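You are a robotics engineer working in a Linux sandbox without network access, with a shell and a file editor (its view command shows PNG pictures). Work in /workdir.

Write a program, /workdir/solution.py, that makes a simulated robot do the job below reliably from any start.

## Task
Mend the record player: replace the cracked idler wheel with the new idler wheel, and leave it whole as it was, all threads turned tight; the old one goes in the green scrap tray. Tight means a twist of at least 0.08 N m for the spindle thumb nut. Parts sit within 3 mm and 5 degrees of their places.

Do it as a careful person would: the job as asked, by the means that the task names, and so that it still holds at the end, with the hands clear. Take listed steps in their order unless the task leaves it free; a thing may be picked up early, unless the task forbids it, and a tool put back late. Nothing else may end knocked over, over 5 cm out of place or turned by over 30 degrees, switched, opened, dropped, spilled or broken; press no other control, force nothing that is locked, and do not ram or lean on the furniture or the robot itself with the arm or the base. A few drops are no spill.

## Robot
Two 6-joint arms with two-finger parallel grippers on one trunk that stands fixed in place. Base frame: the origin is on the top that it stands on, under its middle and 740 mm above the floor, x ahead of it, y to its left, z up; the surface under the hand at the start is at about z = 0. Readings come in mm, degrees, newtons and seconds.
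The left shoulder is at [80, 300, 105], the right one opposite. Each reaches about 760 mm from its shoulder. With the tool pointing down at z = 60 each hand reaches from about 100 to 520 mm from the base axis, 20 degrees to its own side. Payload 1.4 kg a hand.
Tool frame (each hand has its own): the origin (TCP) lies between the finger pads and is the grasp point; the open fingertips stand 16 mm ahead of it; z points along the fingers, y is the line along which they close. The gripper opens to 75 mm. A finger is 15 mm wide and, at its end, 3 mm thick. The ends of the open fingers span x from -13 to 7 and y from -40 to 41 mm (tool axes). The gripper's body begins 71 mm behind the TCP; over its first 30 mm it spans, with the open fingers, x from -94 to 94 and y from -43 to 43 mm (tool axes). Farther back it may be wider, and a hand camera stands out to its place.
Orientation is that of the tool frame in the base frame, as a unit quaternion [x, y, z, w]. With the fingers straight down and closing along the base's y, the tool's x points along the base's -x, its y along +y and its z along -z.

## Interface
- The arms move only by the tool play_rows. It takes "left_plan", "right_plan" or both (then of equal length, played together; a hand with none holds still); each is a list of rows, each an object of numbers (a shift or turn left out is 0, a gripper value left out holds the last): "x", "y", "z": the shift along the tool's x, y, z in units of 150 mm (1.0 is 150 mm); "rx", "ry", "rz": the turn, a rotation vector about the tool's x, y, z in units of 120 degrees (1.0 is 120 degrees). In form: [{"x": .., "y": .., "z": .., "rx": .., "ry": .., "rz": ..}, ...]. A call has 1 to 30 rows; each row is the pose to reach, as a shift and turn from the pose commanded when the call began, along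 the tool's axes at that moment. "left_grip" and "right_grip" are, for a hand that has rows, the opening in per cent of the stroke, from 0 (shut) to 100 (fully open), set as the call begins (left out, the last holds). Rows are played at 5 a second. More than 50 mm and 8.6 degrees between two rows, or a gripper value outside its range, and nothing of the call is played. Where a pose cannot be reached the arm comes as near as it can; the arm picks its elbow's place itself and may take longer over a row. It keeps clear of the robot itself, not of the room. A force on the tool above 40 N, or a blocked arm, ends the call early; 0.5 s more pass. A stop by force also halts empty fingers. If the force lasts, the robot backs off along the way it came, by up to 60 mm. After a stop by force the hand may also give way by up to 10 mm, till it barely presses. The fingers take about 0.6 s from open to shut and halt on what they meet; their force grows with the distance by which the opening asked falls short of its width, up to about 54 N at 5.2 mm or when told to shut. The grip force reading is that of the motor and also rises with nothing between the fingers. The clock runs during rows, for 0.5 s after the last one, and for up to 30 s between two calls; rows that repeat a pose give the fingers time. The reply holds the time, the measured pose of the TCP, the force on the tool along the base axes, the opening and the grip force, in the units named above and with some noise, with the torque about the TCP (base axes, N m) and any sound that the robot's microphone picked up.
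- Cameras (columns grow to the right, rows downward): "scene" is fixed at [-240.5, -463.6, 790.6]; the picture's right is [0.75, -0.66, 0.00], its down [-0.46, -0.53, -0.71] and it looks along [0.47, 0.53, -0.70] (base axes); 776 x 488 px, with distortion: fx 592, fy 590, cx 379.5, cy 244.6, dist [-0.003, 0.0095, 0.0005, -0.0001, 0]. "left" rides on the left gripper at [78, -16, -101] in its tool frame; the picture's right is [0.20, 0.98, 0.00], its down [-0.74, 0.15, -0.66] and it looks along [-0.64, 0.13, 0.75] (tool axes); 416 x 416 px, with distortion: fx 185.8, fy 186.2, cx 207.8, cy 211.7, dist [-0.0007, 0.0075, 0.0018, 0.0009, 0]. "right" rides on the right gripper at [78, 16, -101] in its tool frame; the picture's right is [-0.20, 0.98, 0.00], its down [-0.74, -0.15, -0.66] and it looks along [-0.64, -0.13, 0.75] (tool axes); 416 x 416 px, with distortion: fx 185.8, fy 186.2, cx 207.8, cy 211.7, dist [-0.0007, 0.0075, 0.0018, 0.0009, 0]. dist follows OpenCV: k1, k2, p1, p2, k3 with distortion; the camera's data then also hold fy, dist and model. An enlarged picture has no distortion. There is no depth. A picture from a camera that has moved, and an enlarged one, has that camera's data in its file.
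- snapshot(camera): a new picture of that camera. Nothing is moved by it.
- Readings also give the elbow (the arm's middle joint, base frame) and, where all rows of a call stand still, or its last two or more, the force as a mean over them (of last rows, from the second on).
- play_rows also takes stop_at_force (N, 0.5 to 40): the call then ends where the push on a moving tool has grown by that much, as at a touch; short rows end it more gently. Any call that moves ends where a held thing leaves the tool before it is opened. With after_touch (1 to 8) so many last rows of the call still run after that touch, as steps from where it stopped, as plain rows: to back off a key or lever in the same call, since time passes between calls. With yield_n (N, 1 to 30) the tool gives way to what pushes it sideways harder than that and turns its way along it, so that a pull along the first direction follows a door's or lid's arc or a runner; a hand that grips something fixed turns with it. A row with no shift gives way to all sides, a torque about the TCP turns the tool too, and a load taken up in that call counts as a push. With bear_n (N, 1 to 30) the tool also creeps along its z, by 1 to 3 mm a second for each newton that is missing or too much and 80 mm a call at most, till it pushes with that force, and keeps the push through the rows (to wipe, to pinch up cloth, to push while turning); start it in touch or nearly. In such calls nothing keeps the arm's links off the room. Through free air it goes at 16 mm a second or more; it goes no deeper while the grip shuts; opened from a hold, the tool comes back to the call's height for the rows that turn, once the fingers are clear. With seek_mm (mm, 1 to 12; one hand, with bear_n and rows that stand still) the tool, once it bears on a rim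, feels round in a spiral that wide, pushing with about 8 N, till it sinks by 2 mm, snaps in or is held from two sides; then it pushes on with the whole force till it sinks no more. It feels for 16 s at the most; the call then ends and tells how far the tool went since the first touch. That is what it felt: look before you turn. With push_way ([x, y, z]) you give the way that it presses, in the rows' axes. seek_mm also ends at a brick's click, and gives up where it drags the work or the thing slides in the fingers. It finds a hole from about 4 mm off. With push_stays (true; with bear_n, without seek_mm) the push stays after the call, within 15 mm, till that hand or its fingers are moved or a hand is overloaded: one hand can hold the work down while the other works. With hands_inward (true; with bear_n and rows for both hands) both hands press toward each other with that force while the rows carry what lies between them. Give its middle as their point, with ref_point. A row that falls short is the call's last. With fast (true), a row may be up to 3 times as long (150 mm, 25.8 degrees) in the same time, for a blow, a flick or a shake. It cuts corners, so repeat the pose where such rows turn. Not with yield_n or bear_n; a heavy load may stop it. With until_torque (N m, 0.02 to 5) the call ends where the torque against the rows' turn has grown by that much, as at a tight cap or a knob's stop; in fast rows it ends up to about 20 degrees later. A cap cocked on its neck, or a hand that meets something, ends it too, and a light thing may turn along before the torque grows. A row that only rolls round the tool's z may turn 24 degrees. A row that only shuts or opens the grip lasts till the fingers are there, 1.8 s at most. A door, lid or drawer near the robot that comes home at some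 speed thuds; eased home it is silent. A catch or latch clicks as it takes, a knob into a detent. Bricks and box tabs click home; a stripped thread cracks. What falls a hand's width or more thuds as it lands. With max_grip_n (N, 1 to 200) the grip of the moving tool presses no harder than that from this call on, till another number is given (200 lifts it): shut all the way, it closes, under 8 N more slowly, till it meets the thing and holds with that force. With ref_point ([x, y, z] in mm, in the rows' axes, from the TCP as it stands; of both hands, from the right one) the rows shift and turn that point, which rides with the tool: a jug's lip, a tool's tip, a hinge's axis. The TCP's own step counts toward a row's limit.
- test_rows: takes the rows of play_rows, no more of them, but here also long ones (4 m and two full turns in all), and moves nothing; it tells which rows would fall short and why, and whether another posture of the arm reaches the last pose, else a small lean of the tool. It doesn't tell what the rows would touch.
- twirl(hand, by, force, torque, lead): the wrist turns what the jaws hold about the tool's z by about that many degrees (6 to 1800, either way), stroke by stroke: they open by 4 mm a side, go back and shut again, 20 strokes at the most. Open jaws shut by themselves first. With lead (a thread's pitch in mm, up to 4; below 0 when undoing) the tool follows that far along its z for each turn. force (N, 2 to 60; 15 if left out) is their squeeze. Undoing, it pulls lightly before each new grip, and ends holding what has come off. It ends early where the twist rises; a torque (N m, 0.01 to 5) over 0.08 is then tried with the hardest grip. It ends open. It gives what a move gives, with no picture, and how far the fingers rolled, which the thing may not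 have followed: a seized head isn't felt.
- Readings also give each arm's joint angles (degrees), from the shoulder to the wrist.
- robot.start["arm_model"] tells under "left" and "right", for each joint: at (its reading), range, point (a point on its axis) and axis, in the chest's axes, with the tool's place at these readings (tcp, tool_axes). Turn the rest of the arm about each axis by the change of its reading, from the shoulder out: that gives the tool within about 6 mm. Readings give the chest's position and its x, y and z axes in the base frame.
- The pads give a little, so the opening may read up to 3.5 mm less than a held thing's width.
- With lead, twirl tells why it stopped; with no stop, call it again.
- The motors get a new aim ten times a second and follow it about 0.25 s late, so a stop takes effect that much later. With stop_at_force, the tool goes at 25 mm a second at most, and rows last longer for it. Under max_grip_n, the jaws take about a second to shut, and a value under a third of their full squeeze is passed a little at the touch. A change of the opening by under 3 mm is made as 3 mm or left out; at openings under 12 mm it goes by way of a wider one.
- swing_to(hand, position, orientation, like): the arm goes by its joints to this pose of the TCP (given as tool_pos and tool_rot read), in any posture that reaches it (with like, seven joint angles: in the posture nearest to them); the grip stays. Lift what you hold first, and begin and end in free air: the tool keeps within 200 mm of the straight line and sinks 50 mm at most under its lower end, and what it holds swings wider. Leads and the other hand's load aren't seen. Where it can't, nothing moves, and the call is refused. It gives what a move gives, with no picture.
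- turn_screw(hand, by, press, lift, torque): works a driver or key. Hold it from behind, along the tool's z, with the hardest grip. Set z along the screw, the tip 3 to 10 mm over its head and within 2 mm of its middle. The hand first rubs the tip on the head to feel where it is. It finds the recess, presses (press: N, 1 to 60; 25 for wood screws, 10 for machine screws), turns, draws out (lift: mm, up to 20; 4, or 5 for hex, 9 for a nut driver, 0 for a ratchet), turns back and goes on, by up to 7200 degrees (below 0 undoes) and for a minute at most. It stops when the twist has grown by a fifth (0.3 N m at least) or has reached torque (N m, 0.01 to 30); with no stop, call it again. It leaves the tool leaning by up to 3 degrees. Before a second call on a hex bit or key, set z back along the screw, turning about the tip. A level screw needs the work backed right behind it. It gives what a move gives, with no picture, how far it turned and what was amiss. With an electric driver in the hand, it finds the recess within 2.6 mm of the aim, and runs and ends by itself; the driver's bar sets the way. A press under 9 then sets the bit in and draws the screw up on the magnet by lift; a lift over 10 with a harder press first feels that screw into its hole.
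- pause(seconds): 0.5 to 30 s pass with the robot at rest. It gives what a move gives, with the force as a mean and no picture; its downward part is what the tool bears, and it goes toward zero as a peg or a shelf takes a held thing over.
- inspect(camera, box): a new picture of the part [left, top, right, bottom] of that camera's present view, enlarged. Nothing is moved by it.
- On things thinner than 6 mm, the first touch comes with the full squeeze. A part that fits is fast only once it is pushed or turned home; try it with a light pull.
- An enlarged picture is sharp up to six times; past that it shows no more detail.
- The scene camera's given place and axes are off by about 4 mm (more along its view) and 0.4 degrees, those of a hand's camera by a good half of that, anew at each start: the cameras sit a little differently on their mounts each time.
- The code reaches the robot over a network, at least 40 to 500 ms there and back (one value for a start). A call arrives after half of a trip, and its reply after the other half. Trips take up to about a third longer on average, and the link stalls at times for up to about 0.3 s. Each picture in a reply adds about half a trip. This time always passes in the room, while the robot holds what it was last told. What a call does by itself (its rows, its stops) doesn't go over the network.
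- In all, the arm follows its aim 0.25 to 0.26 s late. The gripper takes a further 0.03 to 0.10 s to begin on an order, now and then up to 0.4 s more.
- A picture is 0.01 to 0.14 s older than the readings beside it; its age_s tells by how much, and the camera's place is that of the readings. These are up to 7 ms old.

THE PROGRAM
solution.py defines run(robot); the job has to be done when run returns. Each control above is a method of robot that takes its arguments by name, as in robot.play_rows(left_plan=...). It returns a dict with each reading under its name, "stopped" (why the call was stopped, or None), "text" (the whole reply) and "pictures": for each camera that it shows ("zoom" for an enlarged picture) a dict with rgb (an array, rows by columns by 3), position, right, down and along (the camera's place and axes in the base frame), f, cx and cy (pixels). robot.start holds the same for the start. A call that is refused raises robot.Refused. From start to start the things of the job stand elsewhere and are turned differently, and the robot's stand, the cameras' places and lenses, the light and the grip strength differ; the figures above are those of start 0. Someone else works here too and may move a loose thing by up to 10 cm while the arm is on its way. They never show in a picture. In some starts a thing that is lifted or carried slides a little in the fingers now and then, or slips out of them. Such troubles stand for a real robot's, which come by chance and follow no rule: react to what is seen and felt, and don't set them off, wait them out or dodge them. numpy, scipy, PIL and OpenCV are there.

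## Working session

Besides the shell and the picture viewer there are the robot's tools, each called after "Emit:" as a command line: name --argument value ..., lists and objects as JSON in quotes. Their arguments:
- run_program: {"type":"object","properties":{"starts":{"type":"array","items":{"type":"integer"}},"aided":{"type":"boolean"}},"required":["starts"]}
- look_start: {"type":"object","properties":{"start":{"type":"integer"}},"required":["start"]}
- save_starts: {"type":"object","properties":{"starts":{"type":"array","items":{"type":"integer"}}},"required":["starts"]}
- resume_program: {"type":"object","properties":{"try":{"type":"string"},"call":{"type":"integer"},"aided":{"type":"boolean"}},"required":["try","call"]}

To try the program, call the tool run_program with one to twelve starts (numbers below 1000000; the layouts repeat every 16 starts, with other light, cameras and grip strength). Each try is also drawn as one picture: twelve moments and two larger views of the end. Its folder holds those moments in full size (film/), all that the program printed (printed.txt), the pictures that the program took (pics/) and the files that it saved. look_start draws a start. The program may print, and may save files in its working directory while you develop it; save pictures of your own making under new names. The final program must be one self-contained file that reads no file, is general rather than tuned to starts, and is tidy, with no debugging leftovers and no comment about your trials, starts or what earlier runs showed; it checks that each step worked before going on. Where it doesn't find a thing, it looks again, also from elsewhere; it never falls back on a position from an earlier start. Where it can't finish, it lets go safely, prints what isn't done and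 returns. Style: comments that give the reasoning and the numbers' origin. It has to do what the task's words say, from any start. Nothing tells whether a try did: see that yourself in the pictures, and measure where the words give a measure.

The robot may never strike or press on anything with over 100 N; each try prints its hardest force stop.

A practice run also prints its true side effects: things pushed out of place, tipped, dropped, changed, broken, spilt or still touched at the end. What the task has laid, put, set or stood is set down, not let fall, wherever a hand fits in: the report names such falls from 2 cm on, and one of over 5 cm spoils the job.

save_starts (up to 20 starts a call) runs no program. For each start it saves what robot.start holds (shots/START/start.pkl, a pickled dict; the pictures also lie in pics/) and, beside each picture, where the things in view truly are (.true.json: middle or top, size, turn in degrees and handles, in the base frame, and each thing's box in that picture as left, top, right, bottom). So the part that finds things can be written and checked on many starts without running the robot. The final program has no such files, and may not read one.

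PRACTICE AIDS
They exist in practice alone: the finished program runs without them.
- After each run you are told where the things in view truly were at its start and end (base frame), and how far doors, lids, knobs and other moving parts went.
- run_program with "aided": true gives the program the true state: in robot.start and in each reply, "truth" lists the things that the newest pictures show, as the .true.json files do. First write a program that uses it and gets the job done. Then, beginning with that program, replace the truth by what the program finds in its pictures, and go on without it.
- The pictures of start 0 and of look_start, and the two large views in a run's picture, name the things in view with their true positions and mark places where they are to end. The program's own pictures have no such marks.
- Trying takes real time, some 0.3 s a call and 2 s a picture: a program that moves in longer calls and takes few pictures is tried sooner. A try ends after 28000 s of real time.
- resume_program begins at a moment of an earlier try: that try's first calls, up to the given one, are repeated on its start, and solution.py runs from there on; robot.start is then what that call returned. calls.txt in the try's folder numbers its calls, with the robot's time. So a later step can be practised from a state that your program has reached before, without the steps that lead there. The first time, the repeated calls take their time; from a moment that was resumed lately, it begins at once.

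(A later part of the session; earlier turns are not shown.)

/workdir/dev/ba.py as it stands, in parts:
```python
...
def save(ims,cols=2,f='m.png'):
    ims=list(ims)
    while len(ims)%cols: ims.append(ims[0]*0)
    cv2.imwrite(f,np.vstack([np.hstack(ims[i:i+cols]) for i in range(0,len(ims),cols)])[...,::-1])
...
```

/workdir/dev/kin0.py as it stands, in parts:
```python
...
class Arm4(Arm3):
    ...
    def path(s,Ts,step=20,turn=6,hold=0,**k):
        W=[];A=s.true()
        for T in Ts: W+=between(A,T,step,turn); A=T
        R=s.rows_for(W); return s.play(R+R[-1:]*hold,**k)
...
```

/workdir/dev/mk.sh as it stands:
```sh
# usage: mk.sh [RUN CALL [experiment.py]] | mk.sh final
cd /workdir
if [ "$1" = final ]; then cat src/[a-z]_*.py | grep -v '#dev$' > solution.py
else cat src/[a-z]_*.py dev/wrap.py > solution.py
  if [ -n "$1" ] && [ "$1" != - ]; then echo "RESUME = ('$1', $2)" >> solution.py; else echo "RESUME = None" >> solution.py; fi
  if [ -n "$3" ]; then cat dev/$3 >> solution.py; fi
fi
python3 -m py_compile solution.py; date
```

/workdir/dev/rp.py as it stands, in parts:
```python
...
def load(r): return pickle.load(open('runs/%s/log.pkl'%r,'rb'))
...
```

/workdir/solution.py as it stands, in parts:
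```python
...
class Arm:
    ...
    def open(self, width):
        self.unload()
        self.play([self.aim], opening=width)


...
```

Emit:
run_program --starts '[164,165,166,167,168,169,171,172,173,174,176,178]' --aided false

```text
start 164: the program ran to its end; ended at 610 s after 612 calls; force stops 0; side effects: none; picture: runs/058_start164/film.png
truly, at the start (base frame, mm): portable record player middle [249.0, 72.0, 56.0], turned -103.0 degrees; new idler wheel middle [152.0, -244.0, 5.0], turned -78.0 degrees; turntable platter middle [260.0, 103.0, 82.0], turned -103.0 degrees; spindle thumb nut middle [260.0, 103.0, 108.0], turned -103.0 degrees; scrap top [263.0, -175.0, 4.0], turned -90.0 degrees; tent card middle [428.0, -400.0, 25.0], turned -90.0 degrees; green scrap tray middle [263.0, -175.0, 11.0], turned -90.0 degrees; finished oil lamp middle [448.0, -520.0, 111.0], turned -120.0 degrees; shade ring middle [208.0, -390.0, 5.0], turned -70.0 degrees; leaflet middle [501.0, -5.0, 133.0], turned -91.0 degrees; china lamp font middle [178.0, -580.0, 48.0], turned -90.0 degrees; lamp burner middle [81.0, -446.0, 20.0], turned 50.0 degrees
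truly, at the end (base frame, mm): portable record player middle [249.0, 72.0, 56.0], turned -103.0 degrees; turntable platter middle [260.0, 103.0, 82.0], turned -103.0 degrees; spindle thumb nut middle [260.0, 103.0, 108.0], turned -61.0 degrees; cracked idler wheel middle [257.0, -175.0, 9.0], turned -150.0 degrees; scrap top [263.0, -175.0, 4.0], turned -90.0 degrees; shade ring middle [208.0, -390.0, 5.0], turned -70.0 degrees; green scrap tray middle [263.0, -175.0, 11.0], turned -90.0 degrees; tent card middle [428.0, -400.0, 25.0], turned -90.0 degrees; lamp burner middle [81.0, -446.0, 20.0], turned 50.0 degrees; finished oil lamp middle [448.0, -520.0, 111.0], turned -120.0 degrees; china lamp font middle [178.0, -580.0, 48.0], turned -90.0 degrees; leaflet middle [501.0, -5.0, 133.0], turned -91.0 degrees
The record player is mended.

start 165: the program ran to its end; ended at 660 s after 479 calls; force stops 0; side effects: none; picture: runs/058_start165/film.png
truly, at the start (base frame, mm): portable record player middle [269.0, 64.0, 56.0], turned -94.0 degrees; new idler wheel middle [143.0, -203.0, 5.0], turned -115.0 degrees; turntable platter middle [275.0, 95.0, 82.0], turned -94.0 degrees; spindle thumb nut middle [275.0, 95.0, 108.0], turned -94.0 degrees; scrap top [263.0, -175.0, 4.0], turned -90.0 degrees; tent card middle [428.0, -400.0, 25.0], turned -90.0 degrees; green scrap tray middle [263.0, -175.0, 11.0], turned -90.0 degrees; finished oil lamp middle [448.0, -520.0, 111.0], turned -120.0 degrees; shade ring middle [208.0, -390.0, 5.0], turned -70.0 degrees; leaflet middle [506.0, -46.0, 133.0], turned -86.0 degrees; china lamp font middle [178.0, -580.0, 48.0], turned -90.0 degrees; lamp burner middle [81.0, -446.0, 20.0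], turned 50.0 degrees
truly, at the end (base frame, mm): portable record player middle [269.0, 64.0, 56.0], turned -94.0 degrees; turntable platter middle [275.0, 95.0, 82.0], turned -94.0 degrees; spindle thumb nut middle [275.0, 95.0, 108.0], turned -33.0 degrees; cracked idler wheel middle [256.0, -178.0, 9.0], turned -147.0 degrees; scrap top [263.0, -175.0, 4.0], turned -90.0 degrees; shade ring middle [208.0, -390.0, 5.0], turned -70.0 degrees; green scrap tray middle [263.0, -175.0, 11.0], turned -90.0 degrees; tent card middle [428.0, -400.0, 25.0], turned -90.0 degrees; lamp burner middle [81.0, -446.0, 20.0], turned 50.0 degrees; finished oil lamp middle [448.0, -520.0, 111.0], turned -120.0 degrees; china lamp font middle [178.0, -580.0, 48.0], turned -90.0 degrees; leaflet middle [506.0, -46.0, 133.0], turned -86.0 degrees
The record player is mended.

start 166: the program ran to its end; ended at 628 s after 524 calls; force stops 0; side effects: none; picture: runs/058_start166/film.png
truly, at the start (base frame, mm): portable record player middle [270.0, 41.0, 56.0], turned -77.0 degrees; new idler wheel middle [157.0, -227.0, 5.0], turned -75.0 degrees; turntable platter middle [267.0, 73.0, 82.0], turned -77.0 degrees; spindle thumb nut middle [267.0, 73.0, 108.0], turned -77.0 degrees; scrap top [263.0, -175.0, 4.0], turned -90.0 degrees; tent card middle [428.0, -400.0, 25.0], turned -90.0 degrees; green scrap tray middle [263.0, -175.0, 11.0], turned -90.0 degrees; finished oil lamp middle [448.0, -520.0, 111.0], turned -120.0 degrees; shade ring middle [208.0, -390.0, 5.0], turned -70.0 degrees; leaflet middle [517.0, 42.0, 133.0], turned -90.0 degrees; china lamp font middle [178.0, -580.0, 48.0], turned -90.0 degrees; lamp burner middle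 [81.0, -446.0, 20.0], turned 50.0 degrees
truly, at the end (base frame, mm): portable record player middle [270.0, 41.0, 56.0], turned -77.0 degrees; turntable platter middle [267.0, 74.0, 82.0], turned -77.0 degrees; spindle thumb nut middle [267.0, 73.0, 108.0], turned -29.0 degrees; cracked idler wheel middle [256.0, -178.0, 9.0], turned -147.0 degrees; scrap top [263.0, -175.0, 4.0], turned -90.0 degrees; shade ring middle [208.0, -390.0, 5.0], turned -70.0 degrees; green scrap tray middle [263.0, -175.0, 11.0], turned -90.0 degrees; tent card middle [428.0, -400.0, 25.0], turned -90.0 degrees; lamp burner middle [81.0, -446.0, 20.0], turned 50.0 degrees; finished oil lamp middle [448.0, -520.0, 111.0], turned -120.0 degrees; china lamp font middle [178.0, -580.0, 48.0], turned -90.0 degrees; leaflet middle [517.0, 42.0, 133.0], turned -90.0 degrees
The record player is mended.

start 167: the program ran to its end; ended at 574 s after 459 calls; force stops 0; side effects: none; picture: runs/058_start167/film.png
truly, at the start (base frame, mm): portable record player middle [248.0, 51.0, 56.0], turned -76.0 degrees; new idler wheel middle [70.0, -85.0, 5.0], turned -66.0 degrees; turntable platter middle [245.0, 83.0, 82.0], turned -76.0 degrees; spindle thumb nut middle [245.0, 83.0, 108.0], turned -76.0 degrees; scrap top [263.0, -175.0, 4.0], turned -90.0 degrees; tent card middle [428.0, -400.0, 25.0], turned -90.0 degrees; green scrap tray middle [263.0, -175.0, 11.0], turned -90.0 degrees; finished oil lamp middle [448.0, -520.0, 111.0], turned -120.0 degrees; leaflet middle [522.0, -99.0, 133.0], turned -94.0 degrees; shade ring middle [208.0, -390.0, 5.0], turned -70.0 degrees; china lamp font middle [178.0, -580.0, 48.0], turned -90.0 degrees; lamp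 burner middle [81.0, -446.0, 20.0], turned 50.0 degrees
truly, at the end (base frame, mm): portable record player middle [248.0, 51.0, 56.0], turned -76.0 degrees; turntable platter middle [245.0, 84.0, 82.0], turned -77.0 degrees; spindle thumb nut middle [245.0, 83.0, 108.0], turned -20.0 degrees; cracked idler wheel middle [257.0, -179.0, 9.0], turned -141.0 degrees; scrap top [263.0, -175.0, 4.0], turned -90.0 degrees; shade ring middle [208.0, -390.0, 5.0], turned -70.0 degrees; green scrap tray middle [263.0, -175.0, 11.0], turned -90.0 degrees; tent card middle [428.0, -400.0, 25.0], turned -90.0 degrees; lamp burner middle [81.0, -446.0, 20.0], turned 50.0 degrees; finished oil lamp middle [448.0, -520.0, 111.0], turned -120.0 degrees; china lamp font middle [178.0, -580.0, 48.0], turned -90.0 degrees; leaflet middle [522.0, -99.0, 133.0], turned -94.0 degrees
The record player is mended.

start 168: the program ran to its end; ended at 566 s after 469 calls; force stops 0; side effects: none; picture: runs/058_start168/film.png
truly, at the start (base frame, mm): portable record player middle [220.0, 53.0, 56.0], turned -82.0 degrees; new idler wheel middle [48.0, -115.0, 5.0], turned -99.0 degrees; turntable platter middle [220.0, 85.0, 82.0], turned -82.0 degrees; spindle thumb nut middle [220.0, 85.0, 108.0], turned -82.0 degrees; tent card middle [428.0, -400.0, 25.0], turned -90.0 degrees; green scrap tray middle [263.0, -175.0, 11.0], turned -90.0 degrees; finished oil lamp middle [448.0, -520.0, 111.0], turned -120.0 degrees; shade ring middle [208.0, -390.0, 5.0], turned -70.0 degrees; leaflet middle [461.0, 79.0, 133.0], turned -88.0 degrees
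truly, at the end (base frame, mm): portable record player middle [220.0, 53.0, 56.0], turned -82.0 degrees; turntable platter middle [220.0, 86.0, 82.0], turned -82.0 degrees; spindle thumb nut middle [220.0, 85.0, 108.0], turned -33.0 degrees; cracked idler wheel middle [259.0, -177.0, 9.0], turned -152.0 degrees; scrap top [263.0, -175.0, 4.0], turned -90.0 degrees; shade ring middle [208.0, -390.0, 5.0], turned -70.0 degrees; green scrap tray middle [263.0, -175.0, 11.0], turned -90.0 degrees; tent card middle [428.0, -400.0, 25.0], turned -90.0 degrees; finished oil lamp middle [448.0, -520.0, 111.0], turned -120.0 degrees; leaflet middle [461.0, 79.0, 133.0], turned -88.0 degrees; china lamp font middle [178.0, -580.0, 48.0], turned -90.0 degrees
The record player is mended.

start 169: the program ran to its end; ended at 611 s after 474 calls; force stops 0; side effects: none; picture: runs/058_start169/film.png
truly, at the start (base frame, mm): portable record player middle [230.0, 65.0, 56.0], turned -59.0 degrees; new idler wheel middle [142.0, -203.0, 5.0], turned -107.0 degrees; turntable platter middle [217.0, 95.0, 82.0], turned -59.0 degrees; spindle thumb nut middle [217.0, 95.0, 108.0], turned -59.0 degrees; scrap top [263.0, -175.0, 4.0], turned -90.0 degrees; tent card middle [428.0, -400.0, 25.0], turned -90.0 degrees; green scrap tray middle [263.0, -175.0, 11.0], turned -90.0 degrees; finished oil lamp middle [448.0, -520.0, 111.0], turned -120.0 degrees; leaflet middle [522.0, 83.0, 133.0], turned -91.0 degrees; shade ring middle [208.0, -390.0, 5.0], turned -70.0 degrees; china lamp font middle [178.0, -580.0, 48.0], turned -90.0 degrees
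truly, at the end (base frame, mm): portable record player middle [230.0, 65.0, 56.0], turned -59.0 degrees; turntable platter middle [216.0, 95.0, 82.0], turned -60.0 degrees; spindle thumb nut middle [217.0, 95.0, 108.0], turned -66.0 degrees; cracked idler wheel middle [258.0, -178.0, 9.0], turned -135.0 degrees; scrap top [263.0, -175.0, 4.0], turned -90.0 degrees; shade ring middle [208.0, -390.0, 5.0], turned -70.0 degrees; green scrap tray middle [263.0, -175.0, 11.0], turned -90.0 degrees; tent card middle [428.0, -400.0, 25.0], turned -90.0 degrees; finished oil lamp middle [448.0, -520.0, 111.0], turned -120.0 degrees; china lamp font middle [178.0, -580.0, 48.0], turned -90.0 degrees; leaflet middle [522.0, 83.0, 133.0], turned -91.0 degrees
The record player is mended.

start 171: the program ran to its end; ended at 889 s after 808 calls; force stops 0; side effects: none; picture: runs/058_start171/film.png
truly, at the start (base frame, mm): portable record player middle [198.0, 69.0, 56.0], turned -74.0 degrees; new idler wheel middle [53.0, -152.0, 5.0], turned -57.0 degrees; turntable platter middle [192.0, 101.0, 82.0], turned -74.0 degrees; spindle thumb nut middle [192.0, 101.0, 108.0], turned -74.0 degrees; scrap top [263.0, -175.0, 4.0], turned -90.0 degrees; tent card middle [428.0, -400.0, 25.0], turned -90.0 degrees; leaflet middle [503.0, 107.0, 133.0], turned -97.0 degrees; green scrap tray middle [263.0, -175.0, 11.0], turned -90.0 degrees; finished oil lamp middle [448.0, -520.0, 111.0], turned -120.0 degrees; shade ring middle [208.0, -390.0, 5.0], turned -70.0 degrees
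truly, at the end (base frame, mm): portable record player middle [198.0, 69.0, 56.0], turned -74.0 degrees; turntable platter middle [192.0, 101.0, 82.0], turned -73.0 degrees; spindle thumb nut middle [192.0, 100.0, 108.0], turned -48.0 degrees; cracked idler wheel middle [257.0, -178.0, 9.0], turned -137.0 degrees; scrap top [263.0, -175.0, 4.0], turned -90.0 degrees; shade ring middle [208.0, -390.0, 5.0], turned -70.0 degrees; green scrap tray middle [263.0, -175.0, 11.0], turned -90.0 degrees; tent card middle [428.0, -400.0, 25.0], turned -90.0 degrees; lamp burner middle [81.0, -446.0, 20.0], turned 50.0 degrees; china lamp font middle [178.0, -580.0, 48.0], turned -90.0 degrees; finished oil lamp middle [448.0, -520.0, 111.0], turned -120.0 degrees; leaflet middle [503.0, 107.0, 133.0], turned -97.0 degrees
The record player is mended.

start 172: the program ran to its end; ended at 682 s after 489 calls; force stops 0; side effects: none; picture: runs/058_start172/film.png
truly, at the start (base frame, mm): portable record player middle [293.0, 57.0, 56.0], turned -90.0 degrees; new idler wheel middle [129.0, -124.0, 5.0], turned -94.0 degrees; turntable platter middle [297.0, 89.0, 82.0], turned -90.0 degrees; spindle thumb nut middle [297.0, 89.0, 108.0], turned -90.0 degrees; scrap top [263.0, -175.0, 4.0], turned -90.0 degrees; tent card middle [428.0, -400.0, 25.0], turned -90.0 degrees; green scrap tray middle [263.0, -175.0, 11.0], turned -90.0 degrees; finished oil lamp middle [448.0, -520.0, 111.0], turned -120.0 degrees; shade ring middle [208.0, -390.0, 5.0], turned -70.0 degrees; leaflet middle [538.0, 85.0, 133.0], turned -92.0 degrees
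truly, at the end (base frame, mm): portable record player middle [293.0, 57.0, 56.0], turned -90.0 degrees; turntable platter middle [297.0, 89.0, 82.0], turned -90.0 degrees; spindle thumb nut middle [297.0, 89.0, 108.0], turned -16.0 degrees; cracked idler wheel middle [258.0, -178.0, 9.0], turned -140.0 degrees; scrap top [263.0, -175.0, 4.0], turned -90.0 degrees; shade ring middle [208.0, -390.0, 5.0], turned -70.0 degrees; green scrap tray middle [263.0, -175.0, 11.0], turned -90.0 degrees; tent card middle [428.0, -400.0, 25.0], turned -90.0 degrees; lamp burner middle [81.0, -446.0, 20.0], turned 50.0 degrees; finished oil lamp middle [448.0, -520.0, 111.0], turned -120.0 degrees; china lamp font middle [178.0, -580.0, 48.0], turned -90.0 degrees; leaflet middle [538.0, 85.0, 133.0], turned -92.0 degrees
The record player is mended.

start 173: the program ran to its end; ended at 588 s after 485 calls; force stops 0; side effects: none; picture: runs/058_start173/film.png
truly, at the start (base frame, mm): portable record player middle [214.0, 34.0, 56.0], turned -87.0 degrees; new idler wheel middle [135.0, -194.0, 5.0], turned -125.0 degrees; turntable platter middle [216.0, 66.0, 82.0], turned -87.0 degrees; spindle thumb nut middle [216.0, 66.0, 108.0], turned -87.0 degrees; scrap top [263.0, -175.0, 4.0], turned -90.0 degrees; tent card middle [428.0, -400.0, 25.0], turned -90.0 degrees; green scrap tray middle [263.0, -175.0, 11.0], turned -90.0 degrees; finished oil lamp middle [448.0, -520.0, 111.0], turned -120.0 degrees; shade ring middle [208.0, -390.0, 5.0], turned -70.0 degrees; leaflet middle [495.0, -19.0, 133.0], turned -82.0 degrees; china lamp font middle [178.0, -580.0, 48.0], turned -90.0 degrees
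truly, at the end (base frame, mm): portable record player middle [214.0, 34.0, 56.0], turned -87.0 degrees; turntable platter middle [216.0, 66.0, 82.0], turned -87.0 degrees; spindle thumb nut middle [216.0, 66.0, 108.0], turned -71.0 degrees; cracked idler wheel middle [257.0, -178.0, 9.0], turned -146.0 degrees; scrap top [263.0, -175.0, 4.0], turned -90.0 degrees; shade ring middle [208.0, -390.0, 5.0], turned -70.0 degrees; green scrap tray middle [263.0, -175.0, 11.0], turned -90.0 degrees; tent card middle [428.0, -400.0, 25.0], turned -90.0 degrees; finished oil lamp middle [448.0, -520.0, 111.0], turned -120.0 degrees; china lamp font middle [178.0, -580.0, 48.0], turned -90.0 degrees; leaflet middle [495.0, -19.0, 133.0], turned -82.0 degrees
The record player is mended.

start 174: the program ran to its end; ended at 531 s after 484 calls; force stops 0; side effects: none; picture: runs/058_start174/film.png
truly, at the start (base frame, mm): portable record player middle [235.0, 74.0, 56.0], turned -59.0 degrees; new idler wheel middle [109.0, -171.0, 5.0], turned -93.0 degrees; turntable platter middle [222.0, 103.0, 82.0], turned -59.0 degrees; spindle thumb nut middle [222.0, 103.0, 108.0], turned -59.0 degrees; scrap top [263.0, -175.0, 4.0], turned -90.0 degrees; tent card middle [428.0, -400.0, 25.0], turned -90.0 degrees; green scrap tray middle [263.0, -175.0, 11.0], turned -90.0 degrees; finished oil lamp middle [448.0, -520.0, 111.0], turned -120.0 degrees; shade ring middle [208.0, -390.0, 5.0], turned -70.0 degrees; leaflet middle [507.0, 21.0, 133.0], turned -90.0 degrees; china lamp font middle [178.0, -580.0, 48.0], turned -90.0 degrees; lamp burner middle [81.0, -446.0, 20.0], turned 50.0 degrees
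truly, at the end (base frame, mm): portable record player middle [235.0, 74.0, 56.0], turned -59.0 degrees; turntable platter middle [222.0, 104.0, 82.0], turned -59.0 degrees; spindle thumb nut middle [222.0, 103.0, 108.0], turned -34.0 degrees; cracked idler wheel middle [258.0, -182.0, 9.0], turned -144.0 degrees; scrap top [263.0, -179.0, 4.0], turned -90.0 degrees; shade ring middle [208.0, -390.0, 5.0], turned -70.0 degrees; green scrap tray middle [263.0, -179.0, 11.0], turned -90.0 degrees; tent card middle [428.0, -400.0, 25.0], turned -90.0 degrees; lamp burner middle [81.0, -446.0, 20.0], turned 50.0 degrees; china lamp font middle [178.0, -580.0, 48.0], turned -90.0 degrees; finished oil lamp middle [448.0, -520.0, 111.0], turned -120.0 degrees; leaflet middle [507.0, 21.0, 133.0], turned -90.0 degrees
The record player is mended.

start 176: the program ran to its end; ended at 739 s after 516 calls; force stops 0; side effects: none; picture: runs/058_start176/film.png
truly, at the start (base frame, mm): portable record player middle [259.0, 67.0, 56.0], turned -96.0 degrees; new idler wheel middle [135.0, -215.0, 5.0], turned -92.0 degrees; turntable platter middle [266.0, 98.0, 82.0], turned -96.0 degrees; spindle thumb nut middle [266.0, 98.0, 108.0], turned -96.0 degrees; scrap top [263.0, -175.0, 4.0], turned -90.0 degrees; tent card middle [428.0, -400.0, 25.0], turned -90.0 degrees; green scrap tray middle [263.0, -175.0, 11.0], turned -90.0 degrees; finished oil lamp middle [448.0, -520.0, 111.0], turned -120.0 degrees; shade ring middle [208.0, -390.0, 5.0], turned -70.0 degrees; leaflet middle [521.0, 51.0, 133.0], turned -92.0 degrees
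truly, at the end (base frame, mm): portable record player middle [259.0, 67.0, 56.0], turned -96.0 degrees; turntable platter middle [266.0, 99.0, 82.0], turned -96.0 degrees; spindle thumb nut middle [266.0, 98.0, 108.0], turned -28.0 degrees; cracked idler wheel middle [257.0, -179.0, 9.0], turned -151.0 degrees; scrap top [263.0, -175.0, 4.0], turned -90.0 degrees; green scrap tray middle [263.0, -175.0, 11.0], turned -90.0 degrees; shade ring middle [208.0, -390.0, 5.0], turned -70.0 degrees; tent card middle [428.0, -400.0, 25.0], turned -90.0 degrees; finished oil lamp middle [448.0, -520.0, 111.0], turned -120.0 degrees; leaflet middle [521.0, 51.0, 133.0], turned -92.0 degrees
The record player is mended.

start 178: the program ran to its end; ended at 840 s after 584 calls; force stops 0; side effects: none; picture: runs/058_start178/film.png
truly, at the start (base frame, mm): portable record player middle [250.0, 95.0, 56.0], turned -82.0 degrees; new idler wheel middle [61.0, -89.0, 5.0], turned -78.0 degrees; turntable platter middle [249.0, 128.0, 82.0], turned -82.0 degrees; spindle thumb nut middle [249.0, 128.0, 108.0], turned -82.0 degrees; scrap top [263.0, -175.0, 4.0], turned -90.0 degrees; tent card middle [428.0, -400.0, 25.0], turned -90.0 degrees; green scrap tray middle [263.0, -175.0, 11.0], turned -90.0 degrees; finished oil lamp middle [448.0, -520.0, 111.0], turned -120.0 degrees; shade ring middle [208.0, -390.0, 5.0], turned -70.0 degrees; leaflet middle [506.0, 64.0, 133.0], turned -85.0 degrees
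truly, at the end (base frame, mm): portable record player middle [250.0, 95.0, 56.0], turned -82.0 degrees; turntable platter middle [249.0, 128.0, 82.0], turned -85.0 degrees; spindle thumb nut middle [249.0, 128.0, 108.0], turned -55.0 degrees; cracked idler wheel middle [256.0, -178.0, 9.0], turned -148.0 degrees; scrap top [263.0, -175.0, 4.0], turned -90.0 degrees; shade ring middle [208.0, -390.0, 5.0], turned -70.0 degrees; green scrap tray middle [263.0, -175.0, 11.0], turned -90.0 degrees; tent card middle [428.0, -400.0, 25.0], turned -90.0 degrees; lamp burner middle [81.0, -446.0, 20.0], turned 50.0 degrees; finished oil lamp middle [448.0, -520.0, 111.0], turned -120.0 degrees; china lamp font middle [178.0, -580.0, 48.0], turned -90.0 degrees; leaflet middle [506.0, 64.0, 133.0], turned -85.0 degrees
The record player is mended.
```

```bash
cd /workdir; cp solution.py solution_058.py; cp -r src src_058
cat runs/058_start*/calls.txt | awk '{$1="";$2="";$3="";print}' | sort | uniq -c
cat > dev/endcheck.py <<'E'
import json,glob,sys,numpy as np
from PIL import Image, ImageDraw
run=sys.argv[1]
tiles=[]
for d in sorted(glob.glob(f'runs/{run}_start*')):
    fs=sorted(glob.glob(d+'/pics/*_zoom.json'))
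    J=[json.load(open(f)) for f in fs]
    P=np.array([j['position'] for j in J]); F=np.array([j['f'] for j in J])
    seq=[]
    for f,j in zip(fs,J):
        p=j['position']; r=j['right']
        key=(round(p[0]/25),round(p[1]/25))
        if p[2]>600: key='S'
        if seq and seq[-1][0]==key: seq[-1][2]+=1; seq[-1][3]=f
        else: seq.append([key,f.split('/')[-1][:3]+':(%d,%d,%d)'%tuple(p),1,f])
    if d[-3:] in sys.argv[2:]: print(d,' '.join('%s*%d'%(s[1] if s[0]!='S' else 'S',s[2]) for s in seq))
E
python3 dev/endcheck.py 058 171 164 178 174
```

```text
   2428    inspect
   3238    play_rows
     36    swing_to
    681    test_rows
runs/058_start164 003:(181,280,254)*1 006:(181,-281,253)*1 S*1 011:(191,148,257)*1 013:(201,53,260)*1 016:(279,176,252)*1 021:(177,-13,233)*1 023:(144,66,233)*1 026:(257,-38,236)*1 030:(313,152,251)*24 130:(185,151,230)*10 151:(193,145,253)*3 157:(185,153,230)*8 172:(168,298,153)*1 181:(177,141,222)*8 196:(147,120,198)*2 S*1 208:(102,-216,259)*2 212:(138,11,198)*2 215:(139,12,186)*10 231:(143,12,169)*2 236:(165,-163,149)*2 244:(165,-158,141)*1 S*1 248:(151,-331,260)*3 254:(104,-219,261)*2 339:(110,-209,167)*3 345:(113,-204,137)*2 351:(94,-144,154)*1 360:(94,-203,259)*2 367:(64,-196,135)*7 384:(137,8,205)*14 406:(141,13,199)*2 409:(141,11,188)*14 436:(159,179,253)*2 441:(168,194,203)*8 455:(178,141,209)*12 478:(174,299,253)*6 493:(183,151,252)*4 499:(188,153,242)*2 502:(185,151,244)*6 515:(259,232,253)*5 523:(316,149,154)*4 532:(218,23,268)*34 655:(206,32,246)*2
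runs/058_start171 003:(181,281,253)*1 006:(181,-281,253)*1 S*1 011:(128,162,256)*1 014:(112,70,260)*1 017:(217,176,256)*1 022:(140,-1,234)*1 025:(99,69,236)*1 027:(226,-25,241)*1 033:(256,146,248)*31 139:(286,148,140)*1 149:(128,169,229)*8 166:(153,287,154)*1 175:(121,121,220)*8 190:(121,201,193)*2 S*1 202:(96,-218,262)*2 207:(127,-45,202)*8 222:(170,-183,152)*3 S*1 234:(63,-208,263)*2 355:(24,-215,161)*1 357:(20,-211,148)*4 368:(87,-151,148)*1 376:(95,-213,262)*2 381:(68,-200,137)*4 391:(141,-55,212)*14 419:(96,188,256)*2 423:(136,203,205)*2 426:(137,201,187)*6 437:(122,122,214)*12 460:(156,305,254)*3 469:(154,283,149)*3 477:(128,167,252)*8 494:(215,238,253)*2 498:(270,153,153)*4 507:(140,37,268)*4 513:(139,31,238)*52 593:(134,26,238)*18 625:(139,30,243)*6 634:(137,30,238)*2 637:(138,32,238)*2 640:(136,32,234)*2 644:(139,29,244)*4 650:(137,33,235)*2 653:(139,32,246)*4 659:(136,30,239)*4 665:(137,29,245)*2 668:(136,32,238)*2 671:(137,32,239)*2 674:(137,33,240)*4 680:(139,32,243)*22 714:(132,27,238)*8 731:(142,34,236)*28 861:(118,72,241)*2
runs/058_start174 003:(182,281,254)*1 006:(181,-281,253)*1 S*1 011:(174,138,256)*1 013:(174,43,258)*1 016:(260,162,253)*1 021:(152,-8,232)*1 024:(117,57,235)*1 026:(234,-38,233)*1 031:(277,154,249)*29 132:(251,220,138)*1 141:(149,163,232)*2 144:(148,161,212)*6 156:(153,304,157)*1 165:(150,110,222)*10 183:(121,180,197)*2 S*1 195:(181,-214,253)*2 200:(189,-59,197)*10 218:(164,-166,144)*3 S*1 229:(99,-222,260)*2 234:(23,-207,137)*5 247:(206,-64,201)*2 250:(209,-61,191)*18 284:(111,173,255)*2 288:(137,188,205)*2 291:(136,185,187)*6 302:(152,108,209)*20 338:(158,304,255)*3 346:(161,284,149)*1 348:(162,283,138)*2 355:(137,148,257)*12 377:(250,235,255)*9 395:(178,32,265)*32 526:(166,43,241)*2
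runs/058_start178 003:(184,281,251)*1 007:(182,-281,253)*1 S*1 011:(178,171,255)*1 014:(192,78,253)*1 017:(268,206,257)*1 022:(164,-13,232)*1 025:(122,55,234)*1 028:(248,-36,234)*1 033:(300,176,254)*29 136:(324,189,136)*1 145:(173,180,226)*10 163:(156,306,152)*1 172:(157,140,217)*10 191:(199,229,192)*2 S*1 203:(105,-226,257)*2 207:(172,-7,198)*10 225:(167,-170,147)*3 S*1 237:(84,-173,259)*2 242:(-14,-153,135)*1 244:(-9,-146,120)*4 255:(173,-10,201)*10 276:(137,200,252)*2 280:(131,192,205)*10 298:(158,139,208)*12 322:(160,308,251)*6 339:(159,163,252)*2 342:(163,164,241)*6 355:(160,165,210)*2 359:(261,267,253)*4 366:(322,189,147)*2 370:(323,187,116)*1 372:(325,188,117)*2 382:(241,227,252)*17 402:(440,473,83)*1 410:(368,324,232)*6 418:(508,293,161)*6 438:(370,327,230)*16 S*1 457:(333,338,231)*6 466:(399,288,149)*1 468:(399,286,127)*6 482:(289,296,164)*1 492:(204,292,249)*6 501:(214,297,128)*3 508:(203,53,260)*34
```

View /workdir/runs/058_start171/film.png

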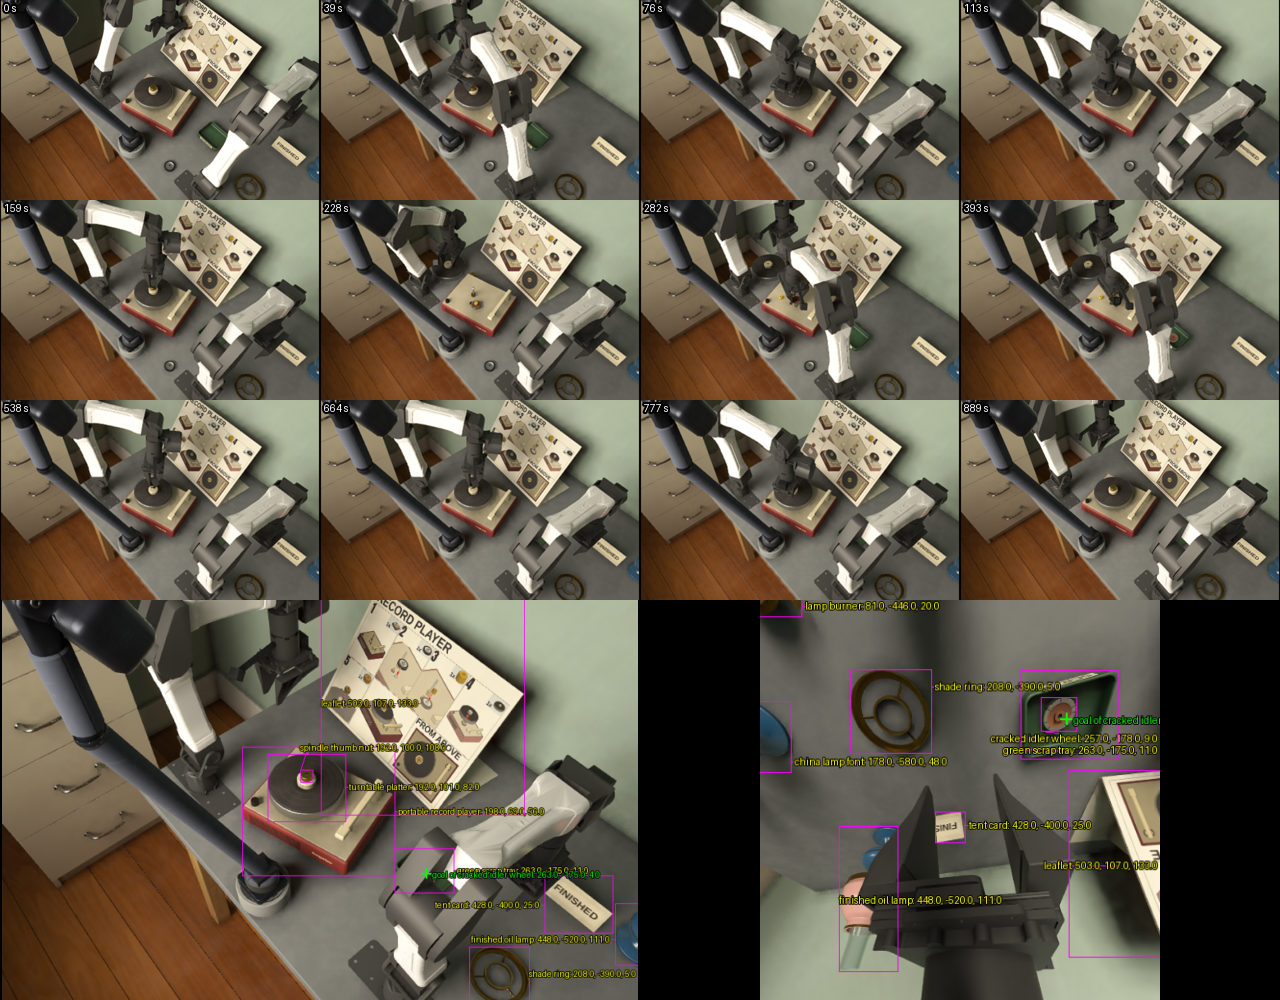

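```bash
cd /workdir; cat > dev/mont.py <<'E'
import json,glob,sys,numpy as np
from PIL import Image, ImageDraw
def mont(items,cols,out,size=300):
    W=Image.new('RGB',(cols*size,((len(items)+cols-1)//cols)*size))
    for i,(f,t) in enumerate(items):
        im=Image.open(f).convert('RGB').resize((size,size)); ImageDraw.Draw(im).text((4,4),t,fill=(0,255,0))
        W.paste(im,((i%cols)*size,(i//cols)*size))
    W.save(out)
def clipshots(run):
    items=[]
    for d in sorted(glob.glob(f'runs/{run}_start*')):
        fs=sorted(glob.glob(d+'/pics/*_zoom.json')); J=[json.load(open(f)) for f in fs]
        # last look from over the parked platter's first lookout: the picture before it is the clip check
        right=[i for i,j in enumerate(J) if j['position'][1]<15 and j['position'][2]<215 and j['position'][0]>100]
        last=max(right)
        k=next(i for i in range(last,len(J)) if J[i]['position'][1]>270 and J[i]['position'][2]>240 and J[i]['position'][2]<600)
        items.append((fs[k-1][:-4]+'png',d[-3:]+' '+fs[k-1].split('/')[-1][:3]))
    return items
if __name__=='__main__':
    mont(clipshots(sys.argv[1]),4,'m.png')
E
python3 dev/mont.py 058; python3 - <<'E'
import sys,glob,json; sys.path.insert(0,'dev')
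from mont import mont
fs=[f for f in sorted(glob.glob('/workdir/runs/058_start171/pics/*_zoom.png')) if 505<int(f.split('/')[-1][:3])<735 and json.load(open(f[:-3]+'json'))['f']>500]
print(len(fs),[f.split('/')[-1][:3] for f in fs])
sel=fs[:4]+fs[4::5]
mont([(f,f.split('/')[-1][:3]) for f in sel[:20]],5,'/workdir/m1.png',280)
E
```

```text
71 ['508', '511', '514', '517', '520', '523', '526', '529', '532', '535', '538', '542', '545', '548', '551', '554', '557', '560', '563', '566', '569', '572', '576', '579', '582', '585', '588', '591', '594', '597', '600', '609', '611', '614', '617', '620', '623', '626', '629', '632', '635', '638', '641', '645', '648', '651', '654', '657', '660', '663', '666', '669', '672', '675', '678', '681', '685', '688', '691', '694', '697', '700', '703', '706', '709', '712', '715', '718', '727', '729', '732']
```

View /workdir/m.png

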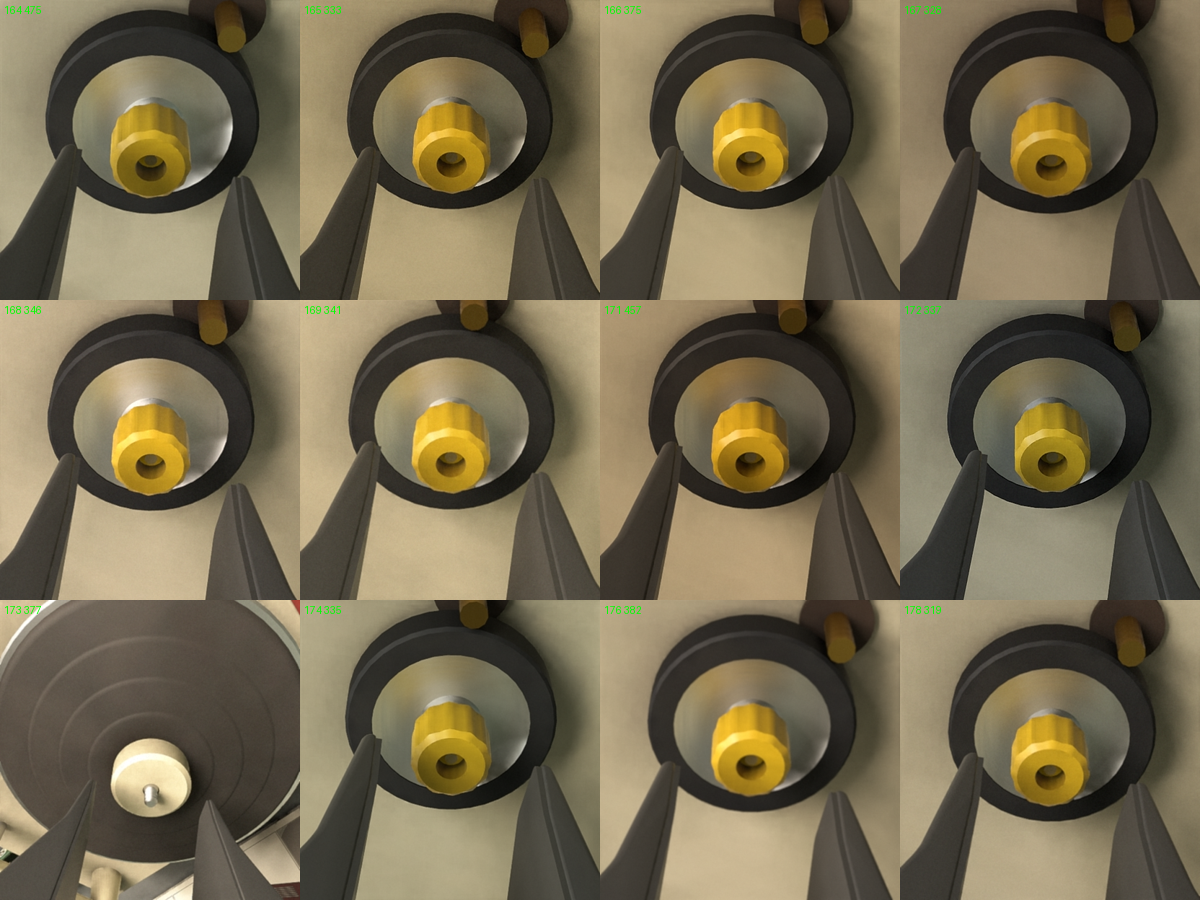

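View /workdir/m1.png

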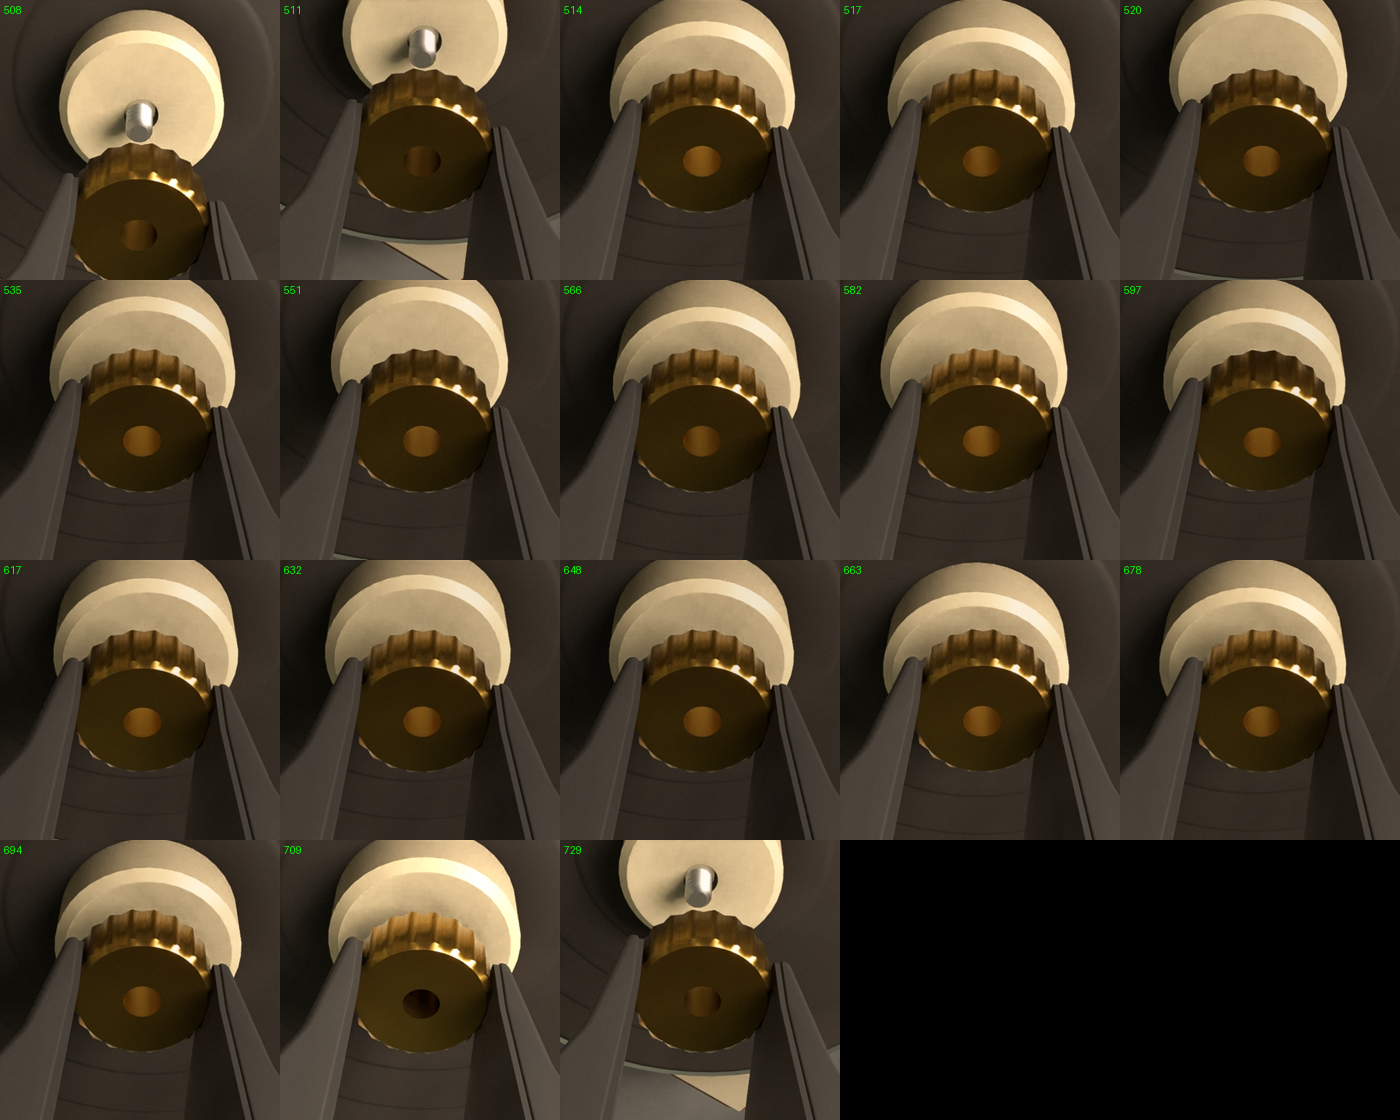

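```bash
cd /workdir; python3 dev/endcheck.py 058 173 166 176 165 172 168 169 167; sh dev/mk.sh
```

```text
runs/058_start165 003:(181,280,254)*1 006:(182,-282,253)*1 S*1 011:(214,128,256)*1 014:(222,32,260)*1 017:(300,158,250)*1 022:(188,-17,232)*1 025:(155,72,236)*1 027:(269,-35,232)*1 033:(326,148,243)*24 138:(197,146,228)*8 153:(166,301,153)*1 162:(193,129,219)*8 177:(240,209,190)*2 S*1 189:(203,-202,252)*2 194:(160,-8,194)*4 200:(163,-7,169)*6 212:(161,-163,147)*3 S*1 224:(125,-214,254)*2 240:(52,-187,143)*4 253:(69,-188,127)*1 262:(92,-202,253)*2 269:(55,-179,134)*5 282:(160,-8,200)*8 300:(168,173,253)*10 319:(184,121,207)*8 336:(179,301,254)*6 351:(196,145,254)*14 377:(258,235,253)*2 381:(313,153,152)*4 390:(234,19,267)*38 527:(203,48,240)*2
runs/058_start166 003:(181,282,253)*1 006:(181,-281,254)*1 S*1 011:(199,114,255)*1 014:(201,16,258)*1 017:(286,133,252)*1 022:(184,-18,233)*1 025:(153,70,236)*1 028:(271,-29,231)*1 033:(312,131,246)*27 131:(335,156,141)*1 140:(183,124,228)*8 155:(173,292,152)*1 164:(168,82,222)*10 182:(192,174,192)*2 S*1 194:(198,-204,249)*2 199:(186,-56,192)*2 202:(187,-55,178)*8 217:(155,-165,143)*3 S*1 229:(140,-230,251)*2 287:(75,-196,149)*4 298:(139,-220,128)*1 307:(91,-198,246)*2 311:(146,-239,126)*1 313:(145,-237,112)*3 322:(187,-58,197)*10 343:(145,145,254)*2 347:(130,109,207)*8 362:(170,80,212)*8 379:(178,295,254)*6 393:(182,124,253)*12 416:(263,231,252)*4 423:(332,157,153)*4 432:(226,0,268)*36
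runs/058_start167 003:(182,281,254)*1 006:(181,-281,253)*1 S*1 011:(176,138,257)*1 014:(174,46,256)*1 017:(269,163,255)*1 022:(174,-14,232)*1 025:(132,67,234)*1 027:(256,-28,230)*1 032:(309,124,249)*25 127:(324,159,139)*1 137:(181,148,230)*8 153:(157,308,155)*1 162:(169,100,220)*12 183:(198,185,196)*2 S*1 195:(102,-214,252)*2 200:(158,-47,195)*12 221:(159,-167,145)*3 S*1 233:(74,-172,254)*2 240:(131,-191,94)*4 253:(157,-283,81)*1 261:(102,-211,251)*2 267:(58,-173,131)*4 277:(173,-57,197)*8 296:(147,167,256)*2 300:(198,186,207)*8 314:(172,102,213)*8 331:(165,307,256)*2 335:(153,308,169)*4 346:(180,146,255)*8 363:(262,250,256)*2 367:(310,163,151)*1 369:(311,161,133)*3 377:(192,17,263)*32 503:(184,27,239)*2
runs/058_start168 003:(184,280,251)*1 006:(180,-282,253)*1 S*1 011:(172,144,255)*1 014:(171,49,257)*1 017:(256,167,252)*1 022:(155,-5,232)*1 025:(113,82,241)*1 027:(239,-11,226)*1 032:(274,140,250)*23 123:(292,160,143)*1 133:(145,144,230)*10 151:(150,304,154)*1 160:(127,103,222)*12 182:(159,193,193)*2 S*1 194:(103,-204,249)*2 198:(127,-42,195)*6 208:(130,-37,165)*2 211:(129,-37,165)*2 214:(128,-37,165)*2 220:(157,-162,146)*3 S*1 231:(68,-177,251)*2 254:(90,-212,104)*1 256:(90,-213,89)*1 258:(91,-211,77)*3 269:(155,-254,88)*1 278:(90,-199,248)*2 282:(50,-139,136)*1 284:(51,-134,123)*3 293:(128,-41,200)*8 311:(108,169,255)*2 315:(158,197,204)*8 329:(130,103,213)*10 349:(159,307,253)*3 358:(161,285,148)*3 366:(134,129,254)*10 386:(208,238,253)*2 390:(289,162,155)*1 392:(291,160,136)*3 400:(176,15,269)*10 418:(178,11,233)*10 451:(179,12,232)*2 458:(180,11,234)*12 513:(165,23,246)*2
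runs/058_start169 003:(182,281,253)*1 006:(182,-281,253)*1 S*1 011:(177,139,255)*1 014:(171,51,253)*1 017:(264,167,258)*1 022:(159,-6,233)*1 025:(113,71,239)*1 028:(237,-22,231)*1 033:(282,148,254)*25 128:(271,281,143)*1 137:(152,157,234)*8 154:(155,286,159)*1 163:(153,102,226)*8 178:(128,175,200)*2 S*1 190:(182,-204,256)*2 195:(181,-59,195)*12 216:(161,-182,149)*3 S*1 228:(104,-212,257)*1 229:(104,-212,257)*1 270:(44,-203,138)*4 281:(199,-64,202)*4 288:(203,-61,191)*6 303:(119,167,259)*2 307:(142,183,212)*8 321:(155,105,217)*12 345:(155,301,260)*2 351:(150,286,170)*4 361:(151,157,258)*14 388:(247,230,258)*2 392:(247,202,152)*4 401:(179,28,260)*30 519:(165,37,235)*2
runs/058_start172 003:(181,282,254)*1 007:(180,-281,253)*1 S*1 011:(224,129,252)*1 014:(248,25,256)*1 017:(323,149,253)*1 022:(190,-23,234)*1 025:(174,53,228)*1 028:(273,-63,236)*1 033:(337,133,253)*1 036:(339,130,230)*24 129:(335,145,145)*1 138:(211,129,224)*14 164:(183,295,152)*1 173:(199,99,217)*8 188:(247,187,191)*2 S*1 200:(105,-220,258)*2 204:(195,-29,195)*14 229:(166,-180,148)*3 S*1 241:(84,-195,261)*8 261:(195,-33,200)*20 298:(182,152,246)*10 317:(195,98,207)*12 341:(190,295,250)*2 345:(180,291,164)*5 357:(211,129,248)*2 361:(214,128,238)*10 380:(276,223,249)*2 385:(335,145,154)*4 394:(251,6,276)*42
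runs/058_start173 003:(182,282,254)*1 006:(182,-281,253)*1 S*1 011:(167,110,256)*1 014:(151,19,259)*1 017:(255,125,255)*1 022:(162,-16,232)*1 025:(112,71,236)*1 027:(238,-18,232)*1 033:(280,118,247)*23 125:(244,281,139)*1 134:(150,132,232)*10 154:(132,243,156)*1 163:(130,94,226)*8 178:(169,181,196)*2 S*1 190:(209,-199,252)*3 196:(108,-47,194)*2 199:(114,-47,178)*6 208:(112,-44,165)*4 217:(157,-163,146)*2 224:(156,-162,137)*1 S*1 229:(117,-212,253)*1 230:(117,-212,253)*1 233:(29,-190,138)*3 239:(31,-187,108)*2 246:(109,-47,200)*2 249:(113,-47,187)*16 274:(112,-43,191)*1 275:(112,-43,191)*13 302:(119,156,257)*2 306:(104,136,211)*8 320:(132,92,215)*14 346:(145,257,257)*2 353:(127,246,170)*4 363:(150,131,259)*8 380:(203,317,256)*4 386:(240,279,152)*4 396:(171,0,267)*40
runs/058_start176 003:(182,282,253)*1 007:(181,-281,254)*1 S*1 011:(187,144,255)*1 014:(186,50,260)*1 017:(271,174,252)*1 022:(186,-18,233)*1 025:(139,72,241)*1 028:(262,-21,235)*1 033:(324,159,242)*24 135:(193,156,231)*8 151:(159,302,157)*1 160:(191,143,223)*8 175:(159,107,200)*2 S*1 188:(107,-207,249)*2 192:(151,-1,193)*14 217:(157,-164,146)*3 S*1 228:(112,-204,249)*2 277:(70,-192,161)*4 288:(85,-122,149)*1 296:(94,-196,248)*2 302:(77,-200,129)*4 312:(149,-5,204)*18 346:(169,185,256)*2 350:(160,108,212)*2 353:(163,107,196)*6 365:(182,134,214)*10 385:(169,305,259)*2 389:(155,304,170)*4 400:(193,155,257)*12 423:(252,243,256)*4 429:(305,159,155)*4 438:(234,28,264)*30 565:(203,59,245)*2
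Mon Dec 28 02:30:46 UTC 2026
```

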